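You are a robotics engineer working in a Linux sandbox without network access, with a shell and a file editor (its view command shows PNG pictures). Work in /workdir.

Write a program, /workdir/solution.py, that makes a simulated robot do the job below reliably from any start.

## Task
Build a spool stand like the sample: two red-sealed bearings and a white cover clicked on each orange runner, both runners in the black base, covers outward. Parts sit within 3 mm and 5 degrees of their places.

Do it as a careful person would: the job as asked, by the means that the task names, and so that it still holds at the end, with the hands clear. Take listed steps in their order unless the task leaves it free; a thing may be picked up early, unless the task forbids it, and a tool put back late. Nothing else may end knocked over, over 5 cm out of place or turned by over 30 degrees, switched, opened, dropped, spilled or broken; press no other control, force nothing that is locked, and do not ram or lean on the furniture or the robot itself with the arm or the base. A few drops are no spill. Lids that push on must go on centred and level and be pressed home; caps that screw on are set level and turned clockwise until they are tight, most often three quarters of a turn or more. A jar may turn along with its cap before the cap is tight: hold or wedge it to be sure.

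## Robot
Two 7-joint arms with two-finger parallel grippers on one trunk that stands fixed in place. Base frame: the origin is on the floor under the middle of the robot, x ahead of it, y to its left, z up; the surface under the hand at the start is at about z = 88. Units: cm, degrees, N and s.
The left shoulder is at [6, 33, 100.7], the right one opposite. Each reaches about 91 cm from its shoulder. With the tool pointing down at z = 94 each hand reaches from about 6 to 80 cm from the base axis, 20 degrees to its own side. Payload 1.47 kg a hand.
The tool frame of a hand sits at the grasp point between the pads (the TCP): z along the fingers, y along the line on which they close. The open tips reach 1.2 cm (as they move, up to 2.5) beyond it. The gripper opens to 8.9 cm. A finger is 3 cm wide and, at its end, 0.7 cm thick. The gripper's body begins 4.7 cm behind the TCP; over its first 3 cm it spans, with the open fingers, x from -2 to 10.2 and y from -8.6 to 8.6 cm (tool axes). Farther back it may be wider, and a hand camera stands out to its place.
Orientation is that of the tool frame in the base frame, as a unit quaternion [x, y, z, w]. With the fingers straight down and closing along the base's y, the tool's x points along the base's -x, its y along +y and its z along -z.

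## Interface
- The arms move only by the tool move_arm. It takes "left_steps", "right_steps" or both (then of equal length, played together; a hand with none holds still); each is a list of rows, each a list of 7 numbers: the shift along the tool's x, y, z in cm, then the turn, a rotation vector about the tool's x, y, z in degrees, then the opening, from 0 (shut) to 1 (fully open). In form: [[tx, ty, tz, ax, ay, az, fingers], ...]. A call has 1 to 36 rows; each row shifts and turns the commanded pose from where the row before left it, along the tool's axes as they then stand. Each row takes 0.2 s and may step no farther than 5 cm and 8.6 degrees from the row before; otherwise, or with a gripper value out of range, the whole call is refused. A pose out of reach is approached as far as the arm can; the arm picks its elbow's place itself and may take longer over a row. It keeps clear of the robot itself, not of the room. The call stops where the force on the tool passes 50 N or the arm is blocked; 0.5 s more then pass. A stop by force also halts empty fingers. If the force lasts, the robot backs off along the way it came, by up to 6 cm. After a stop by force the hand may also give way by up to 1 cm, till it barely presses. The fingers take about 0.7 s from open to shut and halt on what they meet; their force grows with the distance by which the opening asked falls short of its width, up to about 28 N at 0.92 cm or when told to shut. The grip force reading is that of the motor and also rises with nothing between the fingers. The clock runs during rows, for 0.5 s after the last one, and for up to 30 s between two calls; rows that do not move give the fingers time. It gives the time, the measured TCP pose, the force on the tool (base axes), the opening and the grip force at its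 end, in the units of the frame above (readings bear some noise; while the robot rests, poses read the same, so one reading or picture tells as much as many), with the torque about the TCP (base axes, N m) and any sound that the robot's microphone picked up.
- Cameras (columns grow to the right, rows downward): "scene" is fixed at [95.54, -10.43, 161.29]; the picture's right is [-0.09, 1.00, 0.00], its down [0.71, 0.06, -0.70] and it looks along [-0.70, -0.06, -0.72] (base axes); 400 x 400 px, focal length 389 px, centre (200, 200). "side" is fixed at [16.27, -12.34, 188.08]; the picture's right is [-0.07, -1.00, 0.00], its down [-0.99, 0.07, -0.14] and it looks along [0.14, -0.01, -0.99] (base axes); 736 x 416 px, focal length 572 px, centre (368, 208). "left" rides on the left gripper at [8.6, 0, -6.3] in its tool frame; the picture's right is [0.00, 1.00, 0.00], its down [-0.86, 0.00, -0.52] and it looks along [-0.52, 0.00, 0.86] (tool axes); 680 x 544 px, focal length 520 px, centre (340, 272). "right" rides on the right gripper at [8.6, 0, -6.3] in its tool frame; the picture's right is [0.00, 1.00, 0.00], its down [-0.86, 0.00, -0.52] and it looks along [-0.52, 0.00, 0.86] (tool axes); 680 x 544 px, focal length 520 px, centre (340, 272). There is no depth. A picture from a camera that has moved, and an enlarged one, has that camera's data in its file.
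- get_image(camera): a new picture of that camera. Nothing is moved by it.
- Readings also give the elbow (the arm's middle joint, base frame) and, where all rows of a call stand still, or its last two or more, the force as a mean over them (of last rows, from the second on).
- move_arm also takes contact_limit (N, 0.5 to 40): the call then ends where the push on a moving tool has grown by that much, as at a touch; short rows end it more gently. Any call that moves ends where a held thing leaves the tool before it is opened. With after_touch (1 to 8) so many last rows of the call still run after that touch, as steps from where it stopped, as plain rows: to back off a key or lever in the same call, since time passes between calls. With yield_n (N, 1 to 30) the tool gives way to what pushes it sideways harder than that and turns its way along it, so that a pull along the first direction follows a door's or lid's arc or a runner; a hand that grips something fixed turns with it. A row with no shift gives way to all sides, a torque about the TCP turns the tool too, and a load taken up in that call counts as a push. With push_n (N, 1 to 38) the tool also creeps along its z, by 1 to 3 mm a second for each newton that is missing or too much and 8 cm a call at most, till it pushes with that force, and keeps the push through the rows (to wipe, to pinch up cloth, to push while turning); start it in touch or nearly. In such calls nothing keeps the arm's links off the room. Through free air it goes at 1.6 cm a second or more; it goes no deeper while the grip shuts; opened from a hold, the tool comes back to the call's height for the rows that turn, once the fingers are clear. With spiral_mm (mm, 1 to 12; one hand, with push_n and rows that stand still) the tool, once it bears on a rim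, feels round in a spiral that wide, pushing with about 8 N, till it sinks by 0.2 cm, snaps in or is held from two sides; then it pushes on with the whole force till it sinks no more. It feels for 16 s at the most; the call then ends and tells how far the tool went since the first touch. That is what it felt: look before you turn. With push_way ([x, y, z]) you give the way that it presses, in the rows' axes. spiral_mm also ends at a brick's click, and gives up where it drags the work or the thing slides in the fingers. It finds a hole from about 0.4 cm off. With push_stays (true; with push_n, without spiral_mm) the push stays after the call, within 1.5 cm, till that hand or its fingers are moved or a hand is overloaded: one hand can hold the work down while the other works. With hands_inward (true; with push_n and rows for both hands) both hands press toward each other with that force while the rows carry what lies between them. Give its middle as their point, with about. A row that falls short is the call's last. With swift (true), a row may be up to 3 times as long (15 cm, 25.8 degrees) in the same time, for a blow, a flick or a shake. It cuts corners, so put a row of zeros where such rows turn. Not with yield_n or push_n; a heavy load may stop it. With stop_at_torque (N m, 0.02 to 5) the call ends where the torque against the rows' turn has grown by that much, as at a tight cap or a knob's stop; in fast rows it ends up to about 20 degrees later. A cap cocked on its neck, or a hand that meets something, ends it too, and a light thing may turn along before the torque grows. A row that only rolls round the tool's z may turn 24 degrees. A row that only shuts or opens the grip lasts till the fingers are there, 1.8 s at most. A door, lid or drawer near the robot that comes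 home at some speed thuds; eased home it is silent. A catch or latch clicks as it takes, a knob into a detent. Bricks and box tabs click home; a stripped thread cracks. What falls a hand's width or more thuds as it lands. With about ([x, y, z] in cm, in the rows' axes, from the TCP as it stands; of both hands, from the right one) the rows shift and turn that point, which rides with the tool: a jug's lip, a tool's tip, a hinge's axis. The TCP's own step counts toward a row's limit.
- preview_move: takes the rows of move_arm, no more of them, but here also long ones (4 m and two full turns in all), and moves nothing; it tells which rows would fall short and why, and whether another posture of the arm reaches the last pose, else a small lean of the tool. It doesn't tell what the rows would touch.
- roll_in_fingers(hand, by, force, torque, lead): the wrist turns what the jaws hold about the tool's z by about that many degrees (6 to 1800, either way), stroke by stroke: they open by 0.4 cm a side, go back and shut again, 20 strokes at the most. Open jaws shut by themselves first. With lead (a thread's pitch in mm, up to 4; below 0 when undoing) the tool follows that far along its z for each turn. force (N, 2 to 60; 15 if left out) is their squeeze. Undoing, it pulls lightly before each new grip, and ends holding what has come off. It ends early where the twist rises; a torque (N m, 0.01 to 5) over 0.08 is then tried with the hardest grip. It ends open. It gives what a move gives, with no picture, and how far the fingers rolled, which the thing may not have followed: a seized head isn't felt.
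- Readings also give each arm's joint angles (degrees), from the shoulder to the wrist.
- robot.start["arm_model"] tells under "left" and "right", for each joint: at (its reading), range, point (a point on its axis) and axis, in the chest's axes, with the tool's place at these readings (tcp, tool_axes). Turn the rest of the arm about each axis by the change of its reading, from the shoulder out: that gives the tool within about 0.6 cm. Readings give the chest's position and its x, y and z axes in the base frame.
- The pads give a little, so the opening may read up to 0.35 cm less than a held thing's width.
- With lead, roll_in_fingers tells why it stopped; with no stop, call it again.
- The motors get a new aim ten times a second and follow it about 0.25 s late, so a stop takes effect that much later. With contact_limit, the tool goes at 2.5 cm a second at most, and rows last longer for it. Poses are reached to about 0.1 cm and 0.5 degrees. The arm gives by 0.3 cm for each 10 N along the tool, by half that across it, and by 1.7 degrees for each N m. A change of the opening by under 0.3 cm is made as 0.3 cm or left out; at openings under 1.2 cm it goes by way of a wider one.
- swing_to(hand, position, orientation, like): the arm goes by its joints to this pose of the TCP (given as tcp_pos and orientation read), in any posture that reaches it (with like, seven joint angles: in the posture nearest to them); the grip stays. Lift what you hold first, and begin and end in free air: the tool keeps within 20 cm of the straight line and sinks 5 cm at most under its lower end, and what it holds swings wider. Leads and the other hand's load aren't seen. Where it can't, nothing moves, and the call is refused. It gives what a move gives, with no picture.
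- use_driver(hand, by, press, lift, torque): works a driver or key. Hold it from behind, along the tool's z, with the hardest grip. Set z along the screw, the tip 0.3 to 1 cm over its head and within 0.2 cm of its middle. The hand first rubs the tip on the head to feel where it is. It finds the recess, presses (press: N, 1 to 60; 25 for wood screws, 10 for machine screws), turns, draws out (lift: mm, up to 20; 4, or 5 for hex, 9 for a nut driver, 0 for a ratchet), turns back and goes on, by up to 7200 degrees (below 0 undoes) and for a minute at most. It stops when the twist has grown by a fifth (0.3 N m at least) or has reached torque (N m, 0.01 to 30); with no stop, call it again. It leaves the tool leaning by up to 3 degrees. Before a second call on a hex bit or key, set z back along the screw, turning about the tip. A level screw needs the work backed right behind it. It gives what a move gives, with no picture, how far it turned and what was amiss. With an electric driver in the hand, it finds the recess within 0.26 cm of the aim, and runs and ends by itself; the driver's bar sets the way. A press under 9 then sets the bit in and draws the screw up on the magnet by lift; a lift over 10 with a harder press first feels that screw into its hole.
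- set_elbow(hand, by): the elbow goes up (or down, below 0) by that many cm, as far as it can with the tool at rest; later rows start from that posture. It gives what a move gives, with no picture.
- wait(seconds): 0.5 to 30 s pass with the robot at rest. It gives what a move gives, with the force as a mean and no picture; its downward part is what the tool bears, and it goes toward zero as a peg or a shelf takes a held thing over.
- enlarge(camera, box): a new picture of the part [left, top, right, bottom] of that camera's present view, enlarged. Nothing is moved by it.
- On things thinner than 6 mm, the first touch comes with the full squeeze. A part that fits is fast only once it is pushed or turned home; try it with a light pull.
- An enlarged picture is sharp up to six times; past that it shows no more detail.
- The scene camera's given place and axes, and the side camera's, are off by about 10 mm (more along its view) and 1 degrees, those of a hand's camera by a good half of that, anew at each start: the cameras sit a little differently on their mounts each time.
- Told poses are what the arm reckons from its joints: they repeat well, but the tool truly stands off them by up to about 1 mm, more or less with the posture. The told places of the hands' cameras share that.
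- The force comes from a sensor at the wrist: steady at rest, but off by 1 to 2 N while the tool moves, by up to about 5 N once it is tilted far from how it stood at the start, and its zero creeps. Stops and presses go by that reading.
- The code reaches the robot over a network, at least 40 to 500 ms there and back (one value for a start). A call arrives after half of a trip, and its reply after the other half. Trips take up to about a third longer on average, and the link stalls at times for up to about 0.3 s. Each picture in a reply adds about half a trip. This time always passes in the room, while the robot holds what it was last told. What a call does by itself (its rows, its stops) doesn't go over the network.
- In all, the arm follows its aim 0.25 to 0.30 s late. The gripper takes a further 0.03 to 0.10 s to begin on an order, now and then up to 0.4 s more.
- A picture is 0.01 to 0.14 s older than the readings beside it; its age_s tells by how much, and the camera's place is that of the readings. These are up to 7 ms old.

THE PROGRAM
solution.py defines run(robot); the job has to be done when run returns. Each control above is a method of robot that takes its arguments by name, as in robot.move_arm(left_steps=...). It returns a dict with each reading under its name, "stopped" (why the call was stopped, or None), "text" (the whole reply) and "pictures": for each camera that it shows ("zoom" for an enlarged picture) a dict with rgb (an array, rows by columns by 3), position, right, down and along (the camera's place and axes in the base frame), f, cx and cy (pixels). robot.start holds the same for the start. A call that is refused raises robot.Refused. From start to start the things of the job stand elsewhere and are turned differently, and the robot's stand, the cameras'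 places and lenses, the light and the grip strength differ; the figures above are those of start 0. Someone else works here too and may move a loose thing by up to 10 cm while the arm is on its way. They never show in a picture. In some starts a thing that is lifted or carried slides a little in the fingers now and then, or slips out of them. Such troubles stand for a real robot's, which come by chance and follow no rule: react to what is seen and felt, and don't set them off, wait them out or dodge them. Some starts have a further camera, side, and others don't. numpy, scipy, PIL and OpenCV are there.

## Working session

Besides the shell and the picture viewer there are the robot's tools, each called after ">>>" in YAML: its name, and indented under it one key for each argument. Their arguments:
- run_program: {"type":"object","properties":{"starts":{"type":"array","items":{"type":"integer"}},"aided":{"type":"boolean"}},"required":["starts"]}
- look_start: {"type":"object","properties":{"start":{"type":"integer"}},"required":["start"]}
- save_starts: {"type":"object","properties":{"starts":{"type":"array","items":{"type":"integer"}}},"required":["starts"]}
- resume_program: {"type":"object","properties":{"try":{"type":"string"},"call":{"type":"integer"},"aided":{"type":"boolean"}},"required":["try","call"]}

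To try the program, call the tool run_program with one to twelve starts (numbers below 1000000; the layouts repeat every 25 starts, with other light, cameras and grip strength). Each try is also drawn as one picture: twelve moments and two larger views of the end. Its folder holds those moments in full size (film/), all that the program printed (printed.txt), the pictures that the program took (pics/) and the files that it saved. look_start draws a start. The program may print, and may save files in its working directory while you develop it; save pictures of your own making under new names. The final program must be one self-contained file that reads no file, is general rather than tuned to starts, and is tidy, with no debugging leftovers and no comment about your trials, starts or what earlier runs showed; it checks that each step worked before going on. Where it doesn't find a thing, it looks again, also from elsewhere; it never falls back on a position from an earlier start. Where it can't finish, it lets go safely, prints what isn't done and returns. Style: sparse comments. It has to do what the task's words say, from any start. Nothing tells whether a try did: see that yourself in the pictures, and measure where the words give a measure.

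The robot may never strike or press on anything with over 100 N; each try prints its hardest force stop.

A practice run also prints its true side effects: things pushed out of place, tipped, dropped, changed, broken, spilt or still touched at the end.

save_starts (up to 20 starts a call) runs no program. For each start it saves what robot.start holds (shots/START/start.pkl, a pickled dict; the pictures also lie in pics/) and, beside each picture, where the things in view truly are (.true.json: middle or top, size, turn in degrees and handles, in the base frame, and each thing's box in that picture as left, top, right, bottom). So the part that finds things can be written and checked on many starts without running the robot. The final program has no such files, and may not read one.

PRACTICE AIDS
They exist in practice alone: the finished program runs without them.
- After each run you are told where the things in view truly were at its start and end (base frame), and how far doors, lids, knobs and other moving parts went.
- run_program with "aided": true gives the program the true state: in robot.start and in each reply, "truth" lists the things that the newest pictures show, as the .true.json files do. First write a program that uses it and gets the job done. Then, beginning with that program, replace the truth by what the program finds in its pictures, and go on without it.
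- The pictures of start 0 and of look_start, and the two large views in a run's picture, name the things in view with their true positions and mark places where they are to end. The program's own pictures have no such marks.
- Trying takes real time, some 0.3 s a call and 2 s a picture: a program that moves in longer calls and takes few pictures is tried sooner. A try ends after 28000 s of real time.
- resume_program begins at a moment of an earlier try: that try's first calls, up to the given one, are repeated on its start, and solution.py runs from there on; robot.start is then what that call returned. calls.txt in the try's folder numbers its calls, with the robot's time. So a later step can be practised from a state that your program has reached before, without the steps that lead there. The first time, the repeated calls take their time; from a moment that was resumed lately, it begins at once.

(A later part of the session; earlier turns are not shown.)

```bash
cd /workdir && cat src/a_geom.py src/b_vision.py
```

```text
"""Builds a spool stand: bearings and a cover on each runner, both runners upright in the base.

Units are cm, degrees and N. Poses are 4 x 4 matrices in the robot's base frame.
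"""
import contextlib
import copy
import functools
import itertools

import cv2
import numpy as np
from scipy import ndimage
from scipy.optimize import least_squares
from scipy.spatial import ConvexHull
from scipy.spatial.distance import cdist
from scipy.spatial.transform import Rotation

inv = np.linalg.inv
norm = np.linalg.norm


class Trouble(Exception):
    """A step did not work."""


class Hindered(Trouble):
    """A hand could not do as it was told."""


# ---------------------------------------------------------------- poses

def frame(rotation=np.eye(3), origin=(0, 0, 0)):
    pose = np.eye(4)
    pose[:3, :3], pose[:3, 3] = rotation, origin
    return pose


def shift(x=0.0, y=0.0, z=0.0):
    return frame(origin=(x, y, z))


def twist(vector):
    """Pose from a shift and a rotation vector."""
    return frame(cv2.Rodrigues(np.radians(np.asarray(vector[3:], float)))[0], vector[:3])


def turn(x=0.0, y=0.0, z=0.0):
    return twist((0, 0, 0, x, y, z))


def rotvec(pose):
    return Rotation.from_matrix(pose[:3, :3]).as_rotvec(degrees=True)


def apply(pose, points):
    return np.asarray(points, float) @ pose[:3, :3].T + pose[:3, 3]


def raised(pose, by):
    return shift(z=by) @ pose


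def heading(vector):
    return np.degrees(np.arctan2(vector[1], vector[0]))


def wrap(angle):
    return (angle + 180) % 360 - 180


def angle_between(a, b):
    return np.degrees(np.arctan2(norm(np.cross(a, b)), np.dot(a, b)))


DOWN = turn(y=180)
UP = np.array([0.0, 0.0, 1.0])
TABLE = 88.0


# ---------------------------------------------------------------- shapes of the parts
# Runner and cover: x along the part, y from the edge that meets the base, z out of the lower face.

PLATE, WIDTH, TONGUE, PEG_TOP, COVER_SEAT, RIB = 0.8, 3.68, 1.15, 2.2, 1.6, 0.3
AXLES, MIDDLE_PEG = ((-4.215, 2.95), (4.215, 2.95)), (0.0, 1.1)
BEARING_RADIUS, BEARING_HEIGHT, BEARING_SEAT = 1.1, 0.7, 0.85
BASE_HEIGHT, SLOT_OFFSET = 1.5, 1.35
THICKNESS = COVER_SEAT + PLATE + RIB


def circle(centre, radius, count=24):
    angles = np.arange(count) * 2 * np.pi / count
    return np.asarray(centre) + radius * np.c_[np.cos(angles), np.sin(angles)]


def rectangle(x0, x1, y0, y1):
    return np.array([(x0, y0), (x1, y0), (x1, y1), (x0, y1)], float)


def level(outline, z):
    return np.c_[outline, np.full(len(outline), z)]


def prism(outline, z0, z1):
    return np.vstack([level(outline, z0), level(outline, z1)])


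class Shape:
    """Convex solids, and closed curves on their faces, each with its colour."""

    def __init__(self, solids, marks=()):
        self.solids, self.marks = list(solids), list(marks)
        self.points = np.vstack([points for _, points in self.solids])
        self.centre = (self.points.min(0) + self.points.max(0)) / 2

    def at(self, pose):
        return Shape([(colour, apply(pose, points)) for colour, points in self.solids],
                     [(colour, apply(pose, points), pose[:3, :3] @ face, side)
                      for colour, points, face, side in self.marks])

    def plain(self):
        return Shape(('steel', points) for _, points in self.solids)

    def __add__(self, other):
        return Shape(self.solids + other.solids, self.marks + other.marks)


def plate_outline():
    half = np.array([(5.6, 0), (5.6, 2.25), (5.42, 2.99), (4.9, 3.5), (4.43, WIDTH)])
    return np.vstack([half, half[::-1] * (-1, 1)])


def creases(outline, z0, z1):
    return [('crease', level(outline, z1), UP, 1), ('crease', level(outline, z0), -UP, 1)]


def runner_shape():
    tongue = np.vstack([prism(rectangle(-2.5, 2.5, 0.15 - TONGUE, 0.3), 0, PLATE),
                        prism(rectangle(-2.35, 2.35, -TONGUE, 0), 0.15, PLATE - 0.15)])
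    pegs = [np.vstack([prism(circle(at, 0.38), PLATE, PEG_TOP - 0.12), level(circle(at, 0.3), PEG_TOP)])
            for at in (*AXLES, MIDDLE_PEG)]
    block = prism(rectangle(-2.58, 2.58, 0.2, 1.98), PLATE, COVER_SEAT)
    return Shape([('orange', points) for points in (prism(plate_outline(), 0, PLATE), tongue, block, *pegs)],
                 creases(plate_outline(), 0, PLATE))


def cover_shape():
    rib = prism(rectangle(-2.3, 2.3, 2.0, 2.3), PLATE, PLATE + RIB)
    holes = [('hole', level(circle(at, 0.4), z), face, 1)
             for at in (*AXLES, MIDDLE_PEG) for z, face in ((PLATE, UP), (0, -UP))]
    return Shape([('white', prism(plate_outline(), 0, PLATE)), ('white', rib)],
                 holes + creases(plate_outline(), 0, PLATE))


def bearing_shape():
    seals = [('red', level(circle((0, 0), radius, 48), z), face, side)
             for radius, side in ((0.915, 1), (0.595, -1)) for z, face in ((BEARING_HEIGHT, UP), (0, -UP))]
    return Shape([('steel', prism(circle((0, 0), BEARING_RADIUS), 0, BEARING_HEIGHT))], seals)


def base_shape():
    corners = np.vstack([circle(at, 0.6, 16) for at in rectangle(-5.6, 5.6, -3.4, 3.4)])
    slots = [level(rectangle(-2.53, 2.53, y - 0.42, y + 0.42), BASE_HEIGHT) for y in (-SLOT_OFFSET, SLOT_OFFSET)]
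    return Shape([('black', prism(corners, 0, BASE_HEIGHT))], [('hole', slot, UP, 1) for slot in slots])


SHAPES = {'runner': runner_shape(), 'cover': cover_shape(), 'bearing': bearing_shape(), 'base': base_shape()}


class Part:
    """A loose part, with whatever has been mounted on it."""

    def __init__(self, kind, pose=None):
        self.kind, self.pose = kind, pose
        self.mounted = {}
        self.fastened = self.lost = self.fallen = False
        self.search = 0.25 if kind == 'bearing' else 1.0

    @property
    def shape(self):
        return sum((part.shape.at(SEATS[seat]) for seat, part in self.mounted.items()), SHAPES[self.kind])

    @property
    def centre(self):
        return apply(self.pose, SHAPES[self.kind].centre)

    @property
    def rests(self):
        """The ways in which it may lie."""
        if self.kind in ('bearing', 'base') or not self.fallen:
            return [np.eye(4)]
        return [turn(x=angle) for angle in ((0, 180, 90, -90) if self.fastened else (0, 180))]

    @property
    def askew(self):
        """Whether it stands on edge or rests on something else."""
        lowest, upright = apply(self.pose, self.shape.points)[:, 2].min(), self.pose[2, 2]
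        return self.fallen and (-0.97 < upright < 0.993 or lowest > TABLE + 0.55)

    def fall(self):
        self.lost = self.fallen = True
        self.pose = shift(*self.centre[:2], TABLE) @ turn(z=heading(self.pose[:3, 0]))

    def settle(self, table):
        """Takes it to rest on the table; face down it may lie tilted, on the rib."""
        self.fallen, shape = self.pose[2, 2] < 0, self.shape
        lying = frame(self.pose[:3, :3]) if self.fallen else turn(z=heading(self.pose[:3, 0]))
        x, y, _ = apply(self.pose, shape.centre) - apply(lying, shape.centre)
        self.pose = shift(x, y, table - apply(lying, shape.points)[:, 2].min()) @ lying

    def limited(self, freedom):
        """A bearing's turn about its own axis does not show."""
        return np.array(freedom) * (1, 1, 1, 1, 1, self.kind != 'bearing')

    @property
    def colours(self):
        own = {'runner': 'orange', 'cover': 'bright', 'bearing': 'red', 'base': 'black'}[self.kind]
        return (own, 'bright') if 'cover' in self.mounted else (own,)


SEATS = {
    'axle 1': shift(*AXLES[0], BEARING_SEAT),
    'axle 2': shift(*AXLES[1], BEARING_SEAT),
    'cover': shift(z=COVER_SEAT),
    'slot 1': shift(0, PLATE / 2 - SLOT_OFFSET, BASE_HEIGHT) @ turn(x=90),
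    'slot 2': turn(z=180) @ shift(0, PLATE / 2 - SLOT_OFFSET, BASE_HEIGHT) @ turn(x=90),
}


def tip_reach(opening):
    """How far the finger tips stand beyond the TCP; the fingers swing on 5.5 cm links."""
    return np.sqrt(5.5 ** 2 - (opening / 2 - 0.9) ** 2) - 3.0


def finger_shape(opening):
    inner, tip = opening / 2, tip_reach(opening)
    return Shape(('steel', prism(rectangle(-1.6, 1.6, side * inner, side * (inner + thick)), -4.0, end))
                 for side in (-1, 1) for thick, end in ((0.75, tip), (1.4, tip - 1.8)))


# ---------------------------------------------------------------- seeing

WOOD = (0.17, 0.24, 4.85)
ON_TABLE = (3, 3, 0.1, 0, 0, 30)
ANYHOW = (3, 3, 1.5, 10, 10, 30)


def ramp(values, zero, one):
    return np.clip((values - zero) / (one - zero), 0, 1)


def told_pose(picture):
    axes = np.column_stack([picture[key] for key in ('right', 'down', 'along')])
    return frame(Rotation.from_matrix(axes).as_matrix(), picture['position'])


class Camera:
    """The lens of a picture, set at a pose, with the things that may stand in its view."""

    def __init__(self, picture, pose, blockers):
        self.pose, self.blockers = pose, blockers
        self.f, self.middle = picture['f'], np.array([picture['cx'], picture['cy']]) - 0.5
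        self.size = np.array(np.shape(picture['rgb'])[1::-1])

    def project(self, points, camera=None):
        local = apply(inv(self.pose if camera is None else camera), points)
        return self.middle + self.f * local[..., :2] / np.maximum(local[..., 2:], 0.5)

    def depth(self, points):
        return apply(inv(self.pose), points)[..., 2]

    def on_plane(self, pixels, z):
        rays = np.c_[(pixels - self.middle) / self.f, np.ones(len(pixels))] @ self.pose[:3, :3].T
        return self.pose[:3, 3] + rays * (z - self.pose[2, 3]) / np.minimum(rays[:, 2:], -0.05)

    def scale(self, point):
        return self.f / max(self.depth(point), 1.0)

    def inside(self, pixels, margin=0):
        return np.all((pixels >= margin) & (pixels <= self.size - 1 - margin), -1)

    def mask(self, shape):
        mask = np.zeros(self.size[::-1], np.uint8)
        for _, points in shape.solids:
            if self.depth(points).min() > 1:
                cv2.fillConvexPoly(mask, cv2.convexHull(np.rint(self.project(points)).astype(np.int32)), 1)
        return mask > 0

    def first_hits(self, solids, pixels):
        """For each pixel's ray, the depth and the colour of the nearest solid."""
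        rays = np.c_[(pixels - self.middle) / self.f, np.ones(len(pixels))]
        depth, colours = np.full(len(pixels), np.inf), np.full(len(pixels), '', 'U6')
        to_camera = inv(self.pose)
        for colour, points in solids:
            faces = ConvexHull(apply(to_camera, points)).equations
            slope = rays @ faces[:, :3].T
            cut = -faces[:, 3] / np.where(abs(slope) < 1e-9, 1e-9, slope)
            enter, leave = np.where(slope < 0, cut, 0).max(1), np.where(slope >= 0, cut, np.inf).min(1)
            hit = (enter < leave) & (enter < depth)
            depth[hit], colours[hit] = enter[hit], colour
        return depth, colours

    def share_seen(self, shape, pose):
        """How much of the shape lies in the picture and behind nothing."""
        grid = np.array(list(itertools.product(np.linspace(0.04, 0.96, 7), np.linspace(0.1, 0.9, 4), (0.2, 0.9))))
        points = apply(pose, shape.points.min(0) + grid * np.ptp(shape.points, axis=0))
        pixels = self.project(points)
        free = self.first_hits(self.blockers.solids, pixels)[0] > self.depth(points) - 0.5
        return np.mean(self.inside(pixels, 12) & free)


class View(Camera):
    """A hand camera's picture, with colours judged against the wood of the table."""

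    def __init__(self, picture, correction, blockers, wood=WOOD):
        self.picture, self.told = picture, told_pose(picture)
        super().__init__(picture, self.told @ correction, blockers)
        rgb = cv2.GaussianBlur(np.asarray(picture['rgb'], np.float32), (0, 0), 0.8)
        red, green, blue = cv2.split(rgb + 6)
        tones = np.dstack([np.log(red / green), np.log(green / blue), np.log(green)])
        woody = (abs(tones[..., 0] - 0.19) < 0.13) & (abs(tones[..., 1] - 0.28) < 0.14)
        self.wood = np.median(tones[woody][::7], 0) if woody.mean() > 0.12 else np.float32(wood)
        warm, yellow, light = cv2.split(tones - self.wood)
        grey = ramp(warm + yellow, -0.1, -0.26)
        self.likeness = {
            'orange': ramp(warm, 0.15, 0.35) * ramp(yellow, -0.02, 0.1),
            'red': ramp(warm - yellow, 0.2, 0.4) * ramp(yellow, 0.08, -0.02),
            'white': grey * ramp(light, -1.25, -0.95),
            'black': np.maximum(grey * ramp(light, 0.0, -0.3), ramp(light, -0.6, -0.9)),
            'bright': grey * ramp(light, -0.45, -0.2),
            'wood': ramp(abs(warm - 0.03), 0.14, 0.08) * ramp(abs(yellow - 0.03), 0.18, 0.1) * (light > -1.1),
        }
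        self.lit, self.channels = light > -0.65, np.log([red, green, blue])
        # Linear mixes that vanish on the surroundings, so that shadows do not shift an edge.
        self.signal = {
            'orange': red - np.exp(self.wood[0]) * green,
            'red': red - green,
            'white': blue - 0.7 * np.exp(-self.wood[0] - self.wood[1]) * red,
            'black': -40 * np.log(red),
            'hole': -40 * np.log(green),
            'crease': 40 * np.log(red),
        }

    def behind(self, shapes):
        """The same view, with these shapes in its way as well."""
        view = copy.copy(self)
        view.blockers = sum(shapes, self.blockers)
        return view

    def sample(self, image, pixels):
        pixels = np.asarray(pixels, np.float32)
        grid = pixels.reshape(len(pixels), -1, 2)
        values = cv2.remap(image, grid, None, cv2.INTER_LINEAR, borderMode=cv2.BORDER_REPLICATE)
        return values.reshape(pixels.shape[:-1])


def along_curve(points, pixels, spacing):
    """Evenly spread points of a closed convex curve, and the outward normals of its picture."""
    sides = np.roll(pixels, -1, 0) - pixels
    lengths = norm(sides, axis=1) + 1e-9
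    ends = np.cumsum(lengths)
    count = max(int(ends[-1] / spacing), 12)
    places = (np.arange(count) + 0.5) * ends[-1] / count
    side = np.searchsorted(ends, places)
    rest = ((ends[side] - places) / lengths[side])[:, None]
    sense = np.sign(np.sum(pixels[:, 0] * sides[:, 1] - pixels[:, 1] * sides[:, 0]))
    normals = sense * sides[side, ::-1] * (1, -1) / lengths[side, None]
    return points[side] * rest + np.roll(points, -1, 0)[side] * (1 - rest), normals


def visible_edges(view, shape, pose, fine=True):
    """Points of the shape at which the picture should change colour: points, normals, colours."""
    placed = shape.at(pose)
    spacing = np.clip(0.12 * view.scale(placed.centre), 2.5, 8)
    curves = []
    for colour, points in placed.solids:
        if colour != 'steel':
            pixels = view.project(points)
            hull = cv2.convexHull(pixels.astype(np.float32), returnPoints=False)[:, 0]
            curves.append((*along_curve(points[hull], pixels[hull], spacing), colour))
    for colour, points, face, side in placed.marks:
        if (fine or colour == 'red') and angle_between(face, view.pose[:3, 3] - points[0]) < 68:
            points, normals = along_curve(points, view.project(points), 0.7 * spacing)
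            curves.append((points, side * normals, colour))
    if not curves:
        return np.zeros((0, 3)), np.zeros((0, 2)), np.zeros(0, 'U6')
    points, normals = (np.vstack([curve[i] for curve in curves]) for i in (0, 1))
    colours = np.concatenate([[colour] * len(spread) for spread, _, colour in curves])
    pixels = view.project(points)
    probes = np.vstack([pixels + reach * normals for reach in (-2, 1, 3, 7)])
    depth, behind = (a.reshape(4, -1) for a in view.first_hits(placed.solids + view.blockers.solids, probes))
    hidden = (depth < view.depth(points) - 0.3) & (behind != colours)
    blends = (behind[1:] == colours) | ((behind[1:] == 'steel') & (colours == 'white'))
    keep = view.inside(pixels, 5) & ~hidden[:3].any(0) & ~blends[:2].any(0)
    # A side face that shows only as a thin strip has two edges that cannot be told apart.
    crease, same = colours == 'crease', behind[1:] == behind[0]
    strip = crease & same[0] & ~same[2]
    beside = (cdist(pixels, pixels[strip]) < 8) & (normals @ normals[strip].T > 0.95)
    keep &= ~beside.any(1) & (~crease | same.all(0))
    return apply(inv(pose), points[keep]), normals[keep], colours[keep]


def find_edges(view, pixels, normals, colours, reach):
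    """How far along each normal the picture's edge lies; NaN where there is none."""
    steps = np.arange(-int(reach) - 6, int(reach) + 6.1, 0.5)
    lines, across = pixels[:, None] + steps[:, None] * normals[:, None], normals[:, None, ::-1] * (1.5, -1.5)
    offsets = np.full(len(pixels), np.nan)

    def fall(image, rows):
        signal = sum(view.sample(image, lines[rows] + k * across[rows]) for k in (-1, 0, 1)) / 3
        return -ndimage.gaussian_filter1d(signal, 1.5, axis=1, order=1)

    def note_peaks(rows, strength, allowed):
        peak = np.where(allowed, strength, -np.inf).argmax(1).clip(1, len(steps) - 2)
        before, top, after = (strength[np.arange(len(rows)), peak + k] for k in (-1, 0, 1))
        found = np.any(allowed, -1) & (top >= before) & (top >= after) & (top > 0.5)
        exact = steps[peak] + 0.25 * (after - before) / np.maximum(2 * top - before - after, 1e-6)
        offsets[rows[found]] = exact[found]

    for colour in set(colours):
        rows = np.flatnonzero(colours == colour)
        strength, allowed = fall(view.signal[colour], rows), abs(steps) <= min(reach, 5)
        if colour in view.likeness:
            likeness = view.sample(view.likeness[colour], lines[rows])
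            change = ndimage.correlate1d(likeness, np.r_[np.ones(8), 0, -np.ones(8)] / 8, axis=1, mode='nearest')
            score = change * (abs(steps) <= reach) * (1 - 0.3 * abs(steps) / reach)
            allowed = (abs(steps - steps[score.argmax(1), None]) <= 3) & (score.max(1, keepdims=True) > 0.25)
        note_peaks(rows, abs(strength) if colour == 'crease' else strength, allowed)
    # In shade or gloss a colour is lost; close to the expected place any clear edge will do.
    rows = np.flatnonzero(np.isnan(offsets) & (colours != 'red') & (colours != 'crease'))
    if reach < 6 and len(rows):
        note_peaks(rows, 30 * norm([fall(channel, rows) for channel in view.channels], axis=0), abs(steps) <= 3)
    return offsets


class Fit:
    """The pose at which a shape's edges match a picture.

    freedom gives the expected error of the guess along and about `axes`; 0 holds that part fixed.
    """

    def __init__(self, view, shape, guess, freedom=ON_TABLE, axes=np.eye(3), search=1.0):
        self.view, self.shape, self.pose, self.score, self.count = view, shape, guess, 0.0, 0
        pivot = frame(axes, apply(guess, shape.centre))
        local, freedom = inv(pivot) @ guess, np.array(freedom, float)
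        scale = view.scale(pivot[:3, 3])
        state = np.zeros(6)

        def posed(values):
            return pivot @ twist(values * freedom) @ local

        for part in (1, 0.7, 0.35, 0.15, 0, 0) if search else (0, 0, 0):
            reach = max(part * search * scale, 4)
            points, normals, colours = visible_edges(view, shape, posed(state), reach < 6 and part < 0.3)
            if len(points) < 12:
                return
            pixels = view.project(apply(posed(state), points))
            offsets = find_edges(view, pixels, normals, colours, reach)
            seen = np.isfinite(offsets)
            if seen.sum() < 10:
                return
            points, normals, targets = points[seen], normals[seen], (pixels + offsets[:, None] * normals)[seen]

            def misses(values):
                return np.sum((view.project(apply(posed(values), points)) - targets) * normals, 1)

            miss = misses(state)
            slopes = np.column_stack([(misses(state + 1e-3 * unit) - miss) / 1e-3 for unit in np.eye(6)])
            for softness in (1, 0.5, 0.3, 0.2, 0.15):
                weighted = slopes.T * 0.3 / (1 + (miss / (softness * reach)) ** 2) * (4 / reach) ** 2
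                state -= np.linalg.solve(weighted @ slopes + np.eye(6), weighted @ miss + state)
                miss = misses(state)
        close = abs(miss) < max(1.3, 0.035 * scale)
        weights = np.where(colours == 'crease', 0.3, 1.0)
        self.pose, self.count, self.score = posed(state), int(close.sum()), weights[seen][close].sum() / weights.sum()
        self.points, self.normals, self.targets = points[close], normals[close], targets[close]

    def merit(self):
        return self.score * min(self.count, 40)

    def convincing(self, least):
        """Most of the shape is in view, its edges match and its faces have the right colours."""
        view, placed = self.view, self.shape.at(self.pose)
        if self.score < least or self.count < 30 or view.share_seen(self.shape, self.pose) < 0.4:
            return False
        pixels = np.argwhere(view.mask(placed))[::11, ::-1]
        colours = view.first_hits(placed.solids + view.blockers.solids, pixels)[1]
        return all(view.sample(view.likeness[colour], pixels[colours == colour]).mean() > 0.55
                   for colour, share in (('orange', 0.15), ('black', 0.15), ('white', 0.45))
                   if np.mean(colours == colour) > share)

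    def stands_alone(self):
        """There is mostly wood around it, so it is no piece of something bigger."""
        view, placed = self.view, self.shape.at(self.pose)
        gap = ndimage.distance_transform_edt(~view.mask(placed)) / view.scale(placed.centre)
        around = (gap > 0.35) & (gap < 1.1) & ~view.mask(view.blockers)
        return around.any() and view.likeness['wood'][around].mean() > 0.65


def best_fit(view, shape, guesses, freedom=ON_TABLE, axes=np.eye(3), search=1.0):
    best = max((Fit(view, shape, guess, freedom, axes, search) for guess in guesses), key=Fit.merit)
    if 0.3 < best.score < 0.8:
        nearby = [best.pose @ shift(*step) for step in circle((0, 0), 0.2, 4)]
        best = max([best] + [Fit(view, shape, guess, freedom, axes, 0) for guess in nearby], key=Fit.merit)
    return best


def blobs(view, colours, known):
    """Pixel lists of the patches that have one of these colours and belong to no known shape."""
    mask = np.uint8((sum(view.likeness[colour] for colour in colours) > 0.5) & ~view.mask(sum(known, view.blockers)))
    if colours == ('red',):
        mask = cv2.morphologyEx(mask, cv2.MORPH_CLOSE, np.ones((7, 7)))
    else:
        mask = cv2.morphologyEx(mask, cv2.MORPH_OPEN, np.ones((7, 7)))
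    count, labels, stats, _ = cv2.connectedComponentsWithStats(mask)
    return [np.argwhere(labels == i)[:, ::-1] for i in range(1, count) if stats[i, cv2.CC_STAT_AREA] > 15]


def detect(view, part, table, freedom=ON_TABLE, rest=np.eye(4), known=()):
    """Fits of all things in the picture that look like this part lying on the table."""
    shape, found = part.shape, []
    lying = apply(rest, shape.points)
    low, high = lying.min(0), lying.max(0)
    middle, length = (low + high) / 2, high[0] - low[0]
    for pixels in blobs(view, part.colours, known):
        spots = view.on_plane(pixels, table + 0.75 * (high[2] - low[2]))[:, :2]
        spread, directions = np.linalg.eigh(np.cov(spots.T))
        if not 0.55 * length < np.sqrt(12 * spread[1]) < 1.3 * length:
            continue
        yaw = heading(directions[:, 1])
        guesses = [shift(*spots.mean(0), table) @ turn(z=yaw) @ shift(-middle[0], -middle[1], -low[2]) @ rest
                   for yaw in {'bearing': (0,), 'base': (yaw,)}.get(part.kind, (yaw, yaw + 180))]
        fit = best_fit(view, shape, guesses, part.limited(freedom), search=part.search)
        if fit.convincing(0.85 - 0.25 * view.share_seen(shape, fit.pose)):
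            found.append(fit)
    return found


def detect_loose(view, table, freedom):
    return [(kind, fit) for kind in SHAPES for fit in detect(view, Part(kind), table, freedom)
            if kind == 'bearing' or fit.stands_alone()]


def grouped(fits, scatter):
    """Sorts fits from one view after another by the thing that they show."""
    groups = []
    for fit in fits:
        gaps = [norm((group[-1].pose - fit.pose)[:2, 3]) if group[-1].shape is fit.shape else np.inf for group in groups]
        if min(gaps, default=np.inf) < scatter:
            groups[np.argmin(gaps)].append(fit)
        else:
            groups.append([fit])
    return groups


def camera_correction(groups, table):
    """The camera's offset on its mount, from fits of resting parts seen from several sides."""
    def misses(values):
        result = []
        for fits, (x, y, yaw) in zip(groups, values[6:].reshape(-1, 3)):
            pose = shift(x, y, table - fits[0].pose[2, 3]) @ fits[0].pose @ turn(z=yaw)
            for fit in fits:
                flip = turn(z=180 * (pose[:3, 0] @ fit.pose[:3, 0] < 0))
                pixels = fit.view.project(apply(pose @ flip, fit.points), fit.view.told @ twist(values[:6]))
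                result.append(np.sum((pixels - fit.targets) * fit.normals, 1))
        return np.concatenate(result + [0.1 * values])

    solved = least_squares(misses, np.zeros(6 + 3 * len(groups)), loss='soft_l1')
    return twist(solved.x[:6]), np.percentile(abs(solved.fun), 90)


def with_true_face(view, pose):
    """A cover's outline is the same from both sides; only the rib tells which face is up."""
    flipped = pose @ shift(z=PLATE) @ turn(y=180)
    up, down = (pose, flipped) if pose[2, 2] > 0 else (flipped, pose)
    grid = np.array(list(itertools.product(np.linspace(-1.9, 1.9, 21), np.arange(1.55, 2.8, 0.05), [PLATE + RIB / 3])))
    light = view.sample(view.channels[1], view.project(apply(up, grid))).reshape(21, -1)
    profile = np.median(light - ndimage.gaussian_filter1d(light, 5, axis=1, mode='nearest'), 0)
    return up if np.ptp(profile[3:-3]) > 0.04 else down
```

```bash
cd /workdir && cat src/c_arm.py src/d_table.py
```

```text
# ---------------------------------------------------------------- the arms

FULL_OPENING = 8.9
ELBOW_HOUSING = 12.0
MOST_OVERHANG = 2.0
CROSSING = 25.5  # how far a hand may go to the side where the other one is parked


class Chain:
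    """Kinematics of one arm, for postures with the elbow up."""

    def __init__(self, start, side):
        model = start['arm_model'][side]
        chest = frame(np.transpose(start['chest axes']), start['chest position'])
        self.at, self.range = np.array(model['at']), np.array(model['range'])
        self.points, self.axes = apply(chest, model['point']), np.array(model['axis']) @ chest[:3, :3].T
        self.tool = chest @ frame(np.transpose(model['tool_axes']), model['tcp'])
        self.shoulder = self.points[0]
        self.roll_sense = np.sign(self.axes[6] @ self.tool[:3, 2])
        self.span = norm(self.points[3] - self.shoulder) + norm(self.points[4] - self.points[3])
        wrist = apply(inv(self.tool), self.points[5])
        self.wrist_back, self.wrist_side = -wrist[2], norm(wrist[:2])

    def forward(self, joints):
        pose, points, axes = np.eye(4), [], []
        for angle, point, axis in zip(joints - self.at, self.points, self.axes):
            points.append(apply(pose, point))
            axes.append(pose[:3, :3] @ axis)
            rotation = cv2.Rodrigues(np.radians(angle) * axis)[0]
            pose = pose @ frame(rotation, point - rotation @ point)
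        return pose @ self.tool, np.array(points), np.array(axes)

    def step(self, joints, goal, lean=None):
        """The least change of the joints toward the goal; with lean, the elbow goes that far to the left."""
        pose, points, axes = self.forward(joints)
        miss = np.r_[goal[:3, 3] - pose[:3, 3], 30 * np.radians(rotvec(goal @ inv(pose)))]
        slopes = np.vstack([np.cross(axes, pose[:3, 3] - points).T, 30 * axes.T])
        if lean is not None:
            left = self.leftward(points)
            miss = np.r_[miss, lean - (points[3] - self.shoulder) @ left]
            slopes = np.vstack([slopes, np.cross(axes, points[3] - points) @ left * (np.arange(7) < 3)])
        change = np.degrees(slopes.T @ np.linalg.solve(slopes @ slopes.T + 0.5 * np.eye(len(miss)), miss))
        return joints + change * min(1, 20 / max(abs(change).max(), 1e-9)), norm(miss)

    def leftward(self, points):
        left = np.cross(UP, points[4] - self.shoulder)
        return left / norm(left)

    def solve(self, goal, lean=0):
        bearing = heading(goal[:3, 3] - self.wrist_back * goal[:3, 2] - self.shoulder)
        joints = np.array([bearing * self.axes[0, 2], 15, 0, 70, 0, 55, 0.0])
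        joints[6] = self.roll_sense * lean_and_roll(inv(self.forward(joints)[0]) @ goal)[1]
        for leaning in np.linspace(0, lean, abs(lean) // 2 + 1):
            for _ in range(40):
                joints, miss = self.step(joints, goal, leaning)
                if miss < 0.3:
                    break
            else:
                return None
        joints[6] = wrap(joints[6])
        return joints

    def follow(self, joints, way):
        """The postures in which the arm would pass these poses."""
        for goal in way:
            for _ in range(2):
                joints, _ = self.step(joints, goal)
            yield joints

    def overhang(self, joints):
        """How far the elbow's housing or the wrist sticks out beyond the robot's own width."""
        _, points, axes = self.forward(joints)
        outermost = np.vstack([points[3] - ELBOW_HOUSING * axes[3], points[4:]])
        return abs(outermost[:, 1]).max() - abs(self.shoulder[1]) - ELBOW_HOUSING - 1

    def lean(self, joints):
        points = self.forward(joints)[1]
        return (points[3] - self.shoulder) @ self.leftward(points)

    def awkwardness(self, joints):
        """Above 0 where the arm sticks out sideways, nears a joint's limit or nears the shoulder's dead point."""
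        liveness = np.hypot(np.sin(np.radians(joints[1])), np.cos(np.radians(joints[2])))
        return max(self.overhang(joints) - 0.3, (abs(self.lean(joints)) - 20) / 4, (abs(joints[2]) - 130) / 20,
                   (10 - self.margin(joints)) / 5, (0.4 - liveness) * 5, 0)

    def prospect(self, joints, way):
        """The cost of following the way from this posture, and how many of its poses are passed at ease."""
        awkwardness = [self.awkwardness(posture) for posture in self.follow(joints, way)]
        easy = next((count for count, value in enumerate(awkwardness) if value > 0), len(way))
        return max(awkwardness) + 5 * (1 - easy / len(way)), easy

    def margin(self, joints):
        """The least angle between a joint and its limit."""
        return (np.ptp(self.range, 1) / 2 - abs(joints - self.range.mean(1))).min()

    def slack(self, goal):
        """How far the arm is from being stretched."""
        shoulder = apply(inv(goal), self.shoulder)
        return self.span - np.hypot(norm(shoulder[:2]) - self.wrist_side, shoulder[2] + self.wrist_back)

    def strain(self, goal):
        """0 for an easy pose, about 1 near a limit of the arm, infinite beyond it."""
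        slack, outward = self.slack(goal), goal[:3, 3] - self.shoulder
        if slack < 1 or norm(outward[:2]) < 20:
            return np.inf
        roll = abs(wrap(heading(goal[:3, 0]) - heading(outward)))
        if goal[2, 2] > -0.995:
            joints = self.solve(goal)
            if joints is None or joints[5] < 18 or self.margin(joints) < 10 or self.overhang(joints) > 4:
                return np.inf
            roll = abs(joints[6])
        return ramp(slack, 3, 1) + ramp(roll, 110, 155) + roll / 900 if roll < 155 else np.inf


def lean_and_roll(step):
    """Splits a turn into the lean of the z axis (a rotation vector) and the roll about it."""
    axis = np.cross(UP, step[:3, 2])
    lean = axis / max(norm(axis), 1e-9) * angle_between(UP, step[:3, 2])
    return lean, heading((turn(*-lean) @ step)[:3, 0])


def straight_way(start, goal, pace, extra_roll=0):
    lean, roll = lean_and_roll(inv(start) @ goal)
    roll, way = roll + extra_roll, goal[:3, 3] - start[:3, 3]
    count = int(max(norm(way) / pace, np.hypot(norm(lean), roll) / 8)) + 1
    return [shift(*(t * way)) @ start @ turn(*(t * lean)) @ turn(z=t * roll) for t in np.linspace(0, 1, count + 1)]


def squared(hold, shape):
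    """The hold once the pads have turned a tilted part's nearest faces onto themselves."""
    axis = max(hold[:3, :3].T, key=lambda axis: abs(axis[1]))
    lean = np.cross(axis * np.sign(axis[1]), (0, 1, 0))
    rotation = cv2.Rodrigues(lean * np.arcsin(norm(lean)) / max(norm(lean), 1e-9))[0]
    centre = apply(hold, shape.centre)
    return frame(rotation, centre - rotation @ centre) @ hold


class Link:
    """The robot, and its latest readings."""

    def __init__(self, robot):
        self.robot, self.readings, self.snapped = robot, dict(robot.start), False

    def __call__(self, control, **arguments):
        try:
            reply = getattr(self.robot, control)(**arguments)
        except self.robot.Refused as refusal:
            raise Trouble(f'{control} was refused: {refusal}') from None
        self.readings.update(reply)
        self.snapped |= 'snap' in str(reply.get('heard'))
        return reply


class Arm:
    def __init__(self, link, side):
        self.link, self.side = link, side
        self.sign = 1 if side == 'left' else -1
        self.chain = Chain(link.readings, side)
        self.aim, self.asked_opening = self.pose, FULL_OPENING
        self.correction, self.wood, self.table = np.eye(4), WOOD, TABLE
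        self.load = self.hold = None
        self.lens = link.readings['pictures'][side]
        self.mount = inv(self.pose) @ told_pose(self.lens)
        self.mishaps = []

    def read(self, name):
        return np.array(self.link.readings[f'{self.side}_{name}'], float)

    @property
    def pose(self):
        return frame(Rotation.from_quat(self.read('orientation')).as_matrix(), self.read('tcp_pos'))

    @property
    def opening(self):
        return float(self.read('grip_width'))

    @property
    def grips(self):
        return self.opening > self.asked_opening + 0.45

    @property
    def joints(self):
        return self.read('joint angles')

    @property
    def fingers(self):
        return finger_shape(self.opening).at(self.pose)

    def reaches(self, pose, spare=1.0):
        across = -self.sign * apply(pose, hand_points(4.0)[0])[:, 1]
        return self.chain.slack(pose) > spare and across.max() < CROSSING

    def fail(self, pose, reason):
        self.mishaps.append(pose)
        raise Hindered(f'the {self.side} hand {reason}')

    def wariness(self, pose):
        """A cost on poses like those at which something went wrong before."""
        return 2.5 * sum(norm((pose - mishap)[:2, 3]) < 2 and norm(rotvec(inv(pose) @ mishap)) < 20
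                         for mishap in self.mishaps)

    def play(self, steps, **options):
        rows = [[*map(float, step), self.asked_opening / FULL_OPENING] for step in steps]
        for first in range(0, len(rows), 36):
            reply = self.link('move_arm', **{f'{self.side}_steps': rows[first:first + 36]}, **options)
            if reply['stopped']:
                break
        return reply

    def way_to(self, goal, pace=3.5, start=None):
        """Poses on a straight line, rolling the way that the last joint allows."""
        start = self.aim if start is None else start
        roll, joints = lean_and_roll(inv(start) @ goal)[1], self.chain.solve(goal)
        extra = 0
        if joints is not None and abs(roll) > 15:
            needed = self.chain.roll_sense * (joints[6] - self.joints[6])
            extra = 360 * round((needed - roll) / 360)
        return straight_way(start, goal, pace, extra)

    def keeps_in(self, goal):
        limit = max(MOST_OVERHANG, self.chain.overhang(self.joints) + 0.3)
        return all(self.chain.overhang(joints) < limit for joints in self.chain.follow(self.joints, self.way_to(goal)))

    def move(self, goal, pace=3.5, settle=0, touch=None):
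        """Goes to the goal; with touch, only until the push has grown by that many newtons."""
        if not self.keeps_in(goal):
            if self.sign * self.chain.lean(self.joints) > 0:
                self.link('set_elbow', hand=self.side, by=20)
            if not self.keeps_in(goal):
                self.fail(goal, 'has no room for its arm')
        way = self.way_to(goal, pace)
        steps = [np.r_[step[:3, 3], rotvec(step)] for step in (inv(a) @ b for a, b in zip(way, way[1:]))]
        reply = self.play(steps + [np.zeros(6)] * settle, **({'contact_limit': touch} if touch else {}))
        miss = inv(goal) @ self.pose
        if not reply['stopped'] and norm(self.read('wrist_force')) > 4:
            self.aim = goal
        elif reply['stopped'] or norm(miss[:3, 3]) > 0.25 or norm(rotvec(miss)) > 1.5:
            self.aim = self.pose
        else:
            self.aim = goal @ twist(0.6 * np.r_[miss[:3, 3], rotvec(miss)])
        self.check_load()
        if not touch and (reply['stopped'] or norm(miss[:3, 3]) > 2.5):
            self.fail(goal, 'fell short')
        return reply

    def prepare_for(self, way):
        """Changes to a posture from which the way is easier to follow, if there is one."""
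        now, _ = self.chain.prospect(self.joints, way)
        postures = [self.chain.solve(way[0], lean) for lean in (6, 0, 11, 16, -6)] if now else []
        costed = [(self.chain.prospect(joints, way)[0], joints) for joints in postures
                  if joints is not None and abs(joints[6] - self.joints[6]) < 150
                  and self.chain.overhang(joints) < MOST_OVERHANG]
        cost, joints = min(costed, key=lambda option: option[0], default=(np.inf, None))
        if cost < now - 0.25:
            self.swing(way[0], joints)

    def swing(self, pose, joints):
        try:
            reply = self.link('swing_to', hand=self.side, position=pose[:3, 3].tolist(), like=joints.tolist(),
                              orientation=Rotation.from_matrix(pose[:3, :3]).as_quat().tolist())
        except Trouble:
            return
        self.aim = self.pose
        self.check_load()
        if reply['stopped']:
            self.fail(pose, 'was stopped')

    def approach(self, goal, pace=0.5, settle=0):
        """Goes to a goal near other things, slowly enough to stop at a touch."""
        stopped = self.move(goal, pace, settle, touch=7)['stopped']
        if norm((self.pose - goal)[:3, 3]) > (0.3 if stopped else 0.6):
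            self.fail(goal, 'met something on its way' if stopped else 'fell short')

    def move_exactly(self, goal):
        for _ in range(3):
            self.move(goal, pace=1.5, settle=2)
            miss = inv(goal) @ self.pose
            if norm(miss[:2, 3]) < 0.06 and abs(miss[2, 3]) < 0.12 and norm(rotvec(miss)) < 0.5:
                return

    def press(self, utmost):
        """Pushes along the fingers, harder and harder, until something snaps."""
        if utmost:
            self.move(self.aim @ shift(z=3.5), pace=0.15, touch=40)
            return
        for force in (14, 24, 32, 38):
            if self.play([np.zeros(6)] * 6, push_n=force)['stopped'] or self.link.snapped:
                break
        self.play([(0, 0, -1, 0, 0, 0)] * 4)
        self.aim = self.pose

    def back_off(self, distance):
        self.move(self.aim @ shift(z=-distance), pace=1.5)

    def set_opening(self, opening):
        opening = float(np.clip(opening, 0, FULL_OPENING))
        if abs(opening - self.asked_opening) > 0.05:
            self.asked_opening = opening
            self.play([np.zeros(6)])

    def take(self, part, hold, width):
        self.set_opening(0 if part.askew else width - 1.2)
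        if not self.grips or self.opening > width + 0.35:
            self.set_opening(width + 1.0)
            self.fail(self.aim, f'missed a {part.kind}')
        self.load, self.hold = part, squared(hold, part.shape) if part.fallen else hold

    def check_load(self):
        part = self.load
        if part is None:
            return
        part.pose = self.pose @ self.hold
        if not self.grips:
            self.load = None
            part.fall()
            raise Trouble(f'a {part.kind} slipped out of the {self.side} hand')

    def release(self, gap=1.0):
        self.load = None
        self.set_opening(self.opening + gap)


# ---------------------------------------------------------------- room on the table

@functools.lru_cache(maxsize=64)
def hand_points(opening):
    """Points on the underside of the hand (tool frame), and the room that each should have around it."""
    inner, tip = opening / 2, tip_reach(opening)
    fingers = [(x, side * (inner + out), z) for side in (-1, 1) for x in np.linspace(-1.5, 1.5, 5)
               for out, z in ((0.1, tip), (0.7, tip), (1.3, tip - 1.9), (1.6, tip - 4.5))]
    body = [(x, y, z) for x in (-2.5, 2.5) for y in np.linspace(-inner - 4.4, inner + 4.4, 7) for z in (-4.5, -8)]
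    camera = [(x, y, z) for x in (5, 8, 10.8) for y in (-3, 0, 3) for z in (-4.6, -8)]
    wrist = [(x, y, z) for x, y in circle((0, 0), 6.5, 10) for z in (-11, -16, -22)]
    points = np.array(fingers + body + camera + wrist)
    return points, np.arange(len(points)) >= len(fingers)


class Floorplan:
    """Heights over the table top. Space counts as free only where wood has been seen through it."""

    CORNER, CELL, CELLS, TALL = np.array([5.0, -70.0]), 0.25, (420, 520), 12

    def __init__(self):
        self.coarse = np.full((self.CELLS[0] // 4, self.CELLS[1] // 4), self.TALL, np.float32)
        self.edge = None

    def height(self, point):
        cell = np.floor(point[:2] - self.CORNER).astype(int)
        return self.coarse[tuple(np.clip(cell, 0, np.array(self.coarse.shape) - 1))]

    def carve(self, view, shapes, table):
        def disc(radius):
            return cv2.getStructuringElement(cv2.MORPH_ELLIPSE, (2 * radius + 1,) * 2)

        free = np.uint8((view.likeness['wood'] > 0.5) & view.lit)
        free = cv2.morphologyEx(free, cv2.MORPH_OPEN, disc(4))
        for shape in shapes:
            free |= cv2.dilate(np.uint8(view.mask(shape)), disc(5))
        free = cv2.erode(cv2.dilate(free, disc(6)), disc(9))
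        spots = self.CORNER + np.indices(self.coarse.shape).reshape(2, -1).T + 0.5
        for height in range(self.TALL):
            pixels = view.project(level(spots, table + height))
            seen = (view.inside(pixels, 3) & (view.sample(free, pixels) > 0)).reshape(self.coarse.shape)
            self.coarse[seen] = np.minimum(self.coarse[seen], height)
        wood = ndimage.binary_opening(self.coarse == 0, np.ones((3, 9)))
        if wood.any():
            self.edge = self.CORNER[0] + np.percentile(wood.argmax(0)[wood.any(0)], 25)


class Relief:
    """The floor plan with these shapes standing on it."""

    def __init__(self, plan, shapes):
        self.plan = plan
        self.heights = np.kron(plan.coarse, np.ones((4, 4), np.float32))
        x, y = np.indices(plan.CELLS) * plan.CELL + plan.CORNER[:, None, None]
        self.heights[(self.heights == plan.TALL) & ((x > plan.edge + 40) | (abs(y) > 46))] = 40
        front = int((plan.edge + 2 - plan.CORNER[0]) / plan.CELL)
        self.heights[:front] = 0
        for _, points in sorted((solid for shape in shapes for solid in shape.solids), key=lambda s: s[1][:, 2].max()):
            outline = np.int32(np.column_stack(self.cells(points))[:, ::-1])
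            cv2.fillConvexPoly(self.heights, cv2.convexHull(outline.copy()), float(points[:, 2].max() - TABLE))
        self.widened = [cv2.dilate(self.heights, cv2.getStructuringElement(cv2.MORPH_ELLIPSE, (size, size)))
                        for size in (1, 3, 7, 11, 27)]
        bare = self.heights == 0
        bare[:front] = False
        self.distances = ndimage.distance_transform_edt(bare) * plan.CELL

    def cells(self, points):
        cells = np.floor((np.asarray(points)[..., :2] - self.plan.CORNER) / self.plan.CELL).astype(int)
        return tuple(np.moveaxis(np.clip(cells, 0, np.array(self.plan.CELLS) - 1), -1, 0))

    def room(self, points):
        """Distance from each point to the nearest thing or to the table's edge."""
        return self.distances[self.cells(points)]

    def buried(self, points, widening, above=0.0):
        heights = self.widened[widening][self.cells(points)]
        return (points[:, 2] - TABLE < heights + above) & ((heights > 0) | (points[:, 2] < TABLE - 0.3))

    def crowding(self, tool, opening):
        """0 where the hand has ample room, above 10 where it may touch something."""
        points, bulky = hand_points(opening)
        points = apply(tool, points)
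        fingers, body = points[~bulky], points[bulky]
        hits = np.count_nonzero(self.buried(points, 0)) + np.count_nonzero(body[:, 2] < TABLE + 1)
        return ((10 + hits if hits else 0) + 2 * self.buried(fingers, 1).any() + 0.5 * self.buried(fingers, 2).any()
                + 2 * self.buried(body, 3, 0.5).any() + 0.7 * self.buried(body, 4, 0.5).any())

    def passable(self, way, opening, carried):
        points = np.vstack([hand_points(opening)[0], carried])
        return not self.buried(np.vstack([apply(tool, points) for tool in way]), 2, 0.8).any()

    def free_poses(self, part, gap, yaws):
        """Poses at which the part, resting as it does now, keeps this gap to everything else."""
        centre = shift(*-part.centre[:2]) @ part.pose
        hull = cv2.convexHull(np.float32(apply(centre, part.shape.points)[:, :2]))[:, 0]
        outline = level(np.vstack([along_curve(hull, hull, 1.2)[0], hull / 2]), 0)
        spots = np.argwhere(self.distances[::8, ::8] > gap) * 8 * self.plan.CELL + self.plan.CORNER
        for yaw in yaws:
            fits = self.room(spots[:, None] + apply(turn(z=yaw), outline)[:, :2]).min(1) > gap
            turned = turn(z=yaw) @ centre
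            yield from (shift(*spot) @ turned for spot in spots[fits])


# ---------------------------------------------------------------- grips

FINGER_GAP = 0.04


class Grip:
    """A way to take a resting part: `tool` is the hand's pose in the part's frame."""

    def __init__(self, part, spot, yaw, width, lean=0, cost=0.0):
        self.width, self.lean, self.cost = width, lean, cost + abs(lean) / 12
        self.opening = min(width + 1.1, FULL_OPENING)
        # Leaning fingers meet the part near their lower corner.
        along = 1.3 * np.clip(lean / 20, -1, 1)
        rise = (1.5 - abs(along)) * np.sin(np.radians(abs(lean))) - 0.08 * bool(lean)
        self.tool = (inv(part.pose) @ shift(*spot) @ shift(z=rise) @ turn(z=yaw) @ DOWN @ turn(y=lean)
                     @ shift(along, 0, -tip_reach(width)))


def grips_across(part, places, leans):
    """Grips across a long part, at these distances from its middle."""
    yaw, floor = heading(part.pose[:3, 0]), apply(part.pose, part.shape.points)[:, 2].min()
    floor = max(floor, TABLE) if part.askew else floor
    flat = shift(*part.pose[:2, 3], floor) @ turn(z=yaw)
    solids = [points for _, points in part.shape.at(inv(flat) @ part.pose).solids]
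    for x in places:
        between = np.vstack([s for s in solids if s[:, 0].min() < x + 1.4 and s[:, 0].max() > x - 1.4])
        low, high = between.min(0), between.max(0)
        spot = apply(flat, (x, (low[1] + high[1]) / 2, max(FINGER_GAP, high[2] - 2.6)))
        for flip, lean in itertools.product((0, 180), leans):
            yield Grip(part, spot, yaw + flip, high[1] - low[1], lean, abs(x) / 4)


def grips_for(part, leans=(0,)):
    if part.kind == 'bearing':
        spot = part.centre + (0, 0, FINGER_GAP - BEARING_HEIGHT / 2)
        return [Grip(part, spot, yaw, 2 * BEARING_RADIUS, lean) for yaw in range(0, 360, 15) for lean in leans]
    grips = list(grips_across(part, (0, -1, 1) if part.kind == 'runner' else (0, -1.2, 1.2, -2.6, 2.6), leans))
    if part.kind == 'runner' and not part.mounted and part.pose[2, 2] > 0.99:
        block = apply(part.pose, (0, 1.0, PLATE + 0.12))
        grips += [Grip(part, block, heading(part.pose[:3, 1]) + flip, 5.16, lean, 1.0)
                  for flip in (0, 180) for lean in leans]
    return grips


def end_grips(part):
    return list(grips_across(part, (-4.2, 4.2), (0,)))


def edge_grip(x, flip, thickness=THICKNESS):
    """The hand's pose on a runner or cover, from its upper edge and across its thickness."""
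    return shift(x, 3.6 if thickness > PLATE else 4.85, thickness / 2) @ turn(x=90) @ turn(z=flip)


def cheapest(options, enough=np.inf, most=500):
    """The option of least cost. Each is (first estimate, function giving what comes on top, choice)."""
    best, least = None, enough
    for estimate, rest, choice in sorted(options, key=lambda option: option[0])[:most]:
        if estimate >= least:
            break
        cost = estimate + rest()
        if cost < least:
            best, least = choice, cost
    return best, least
```

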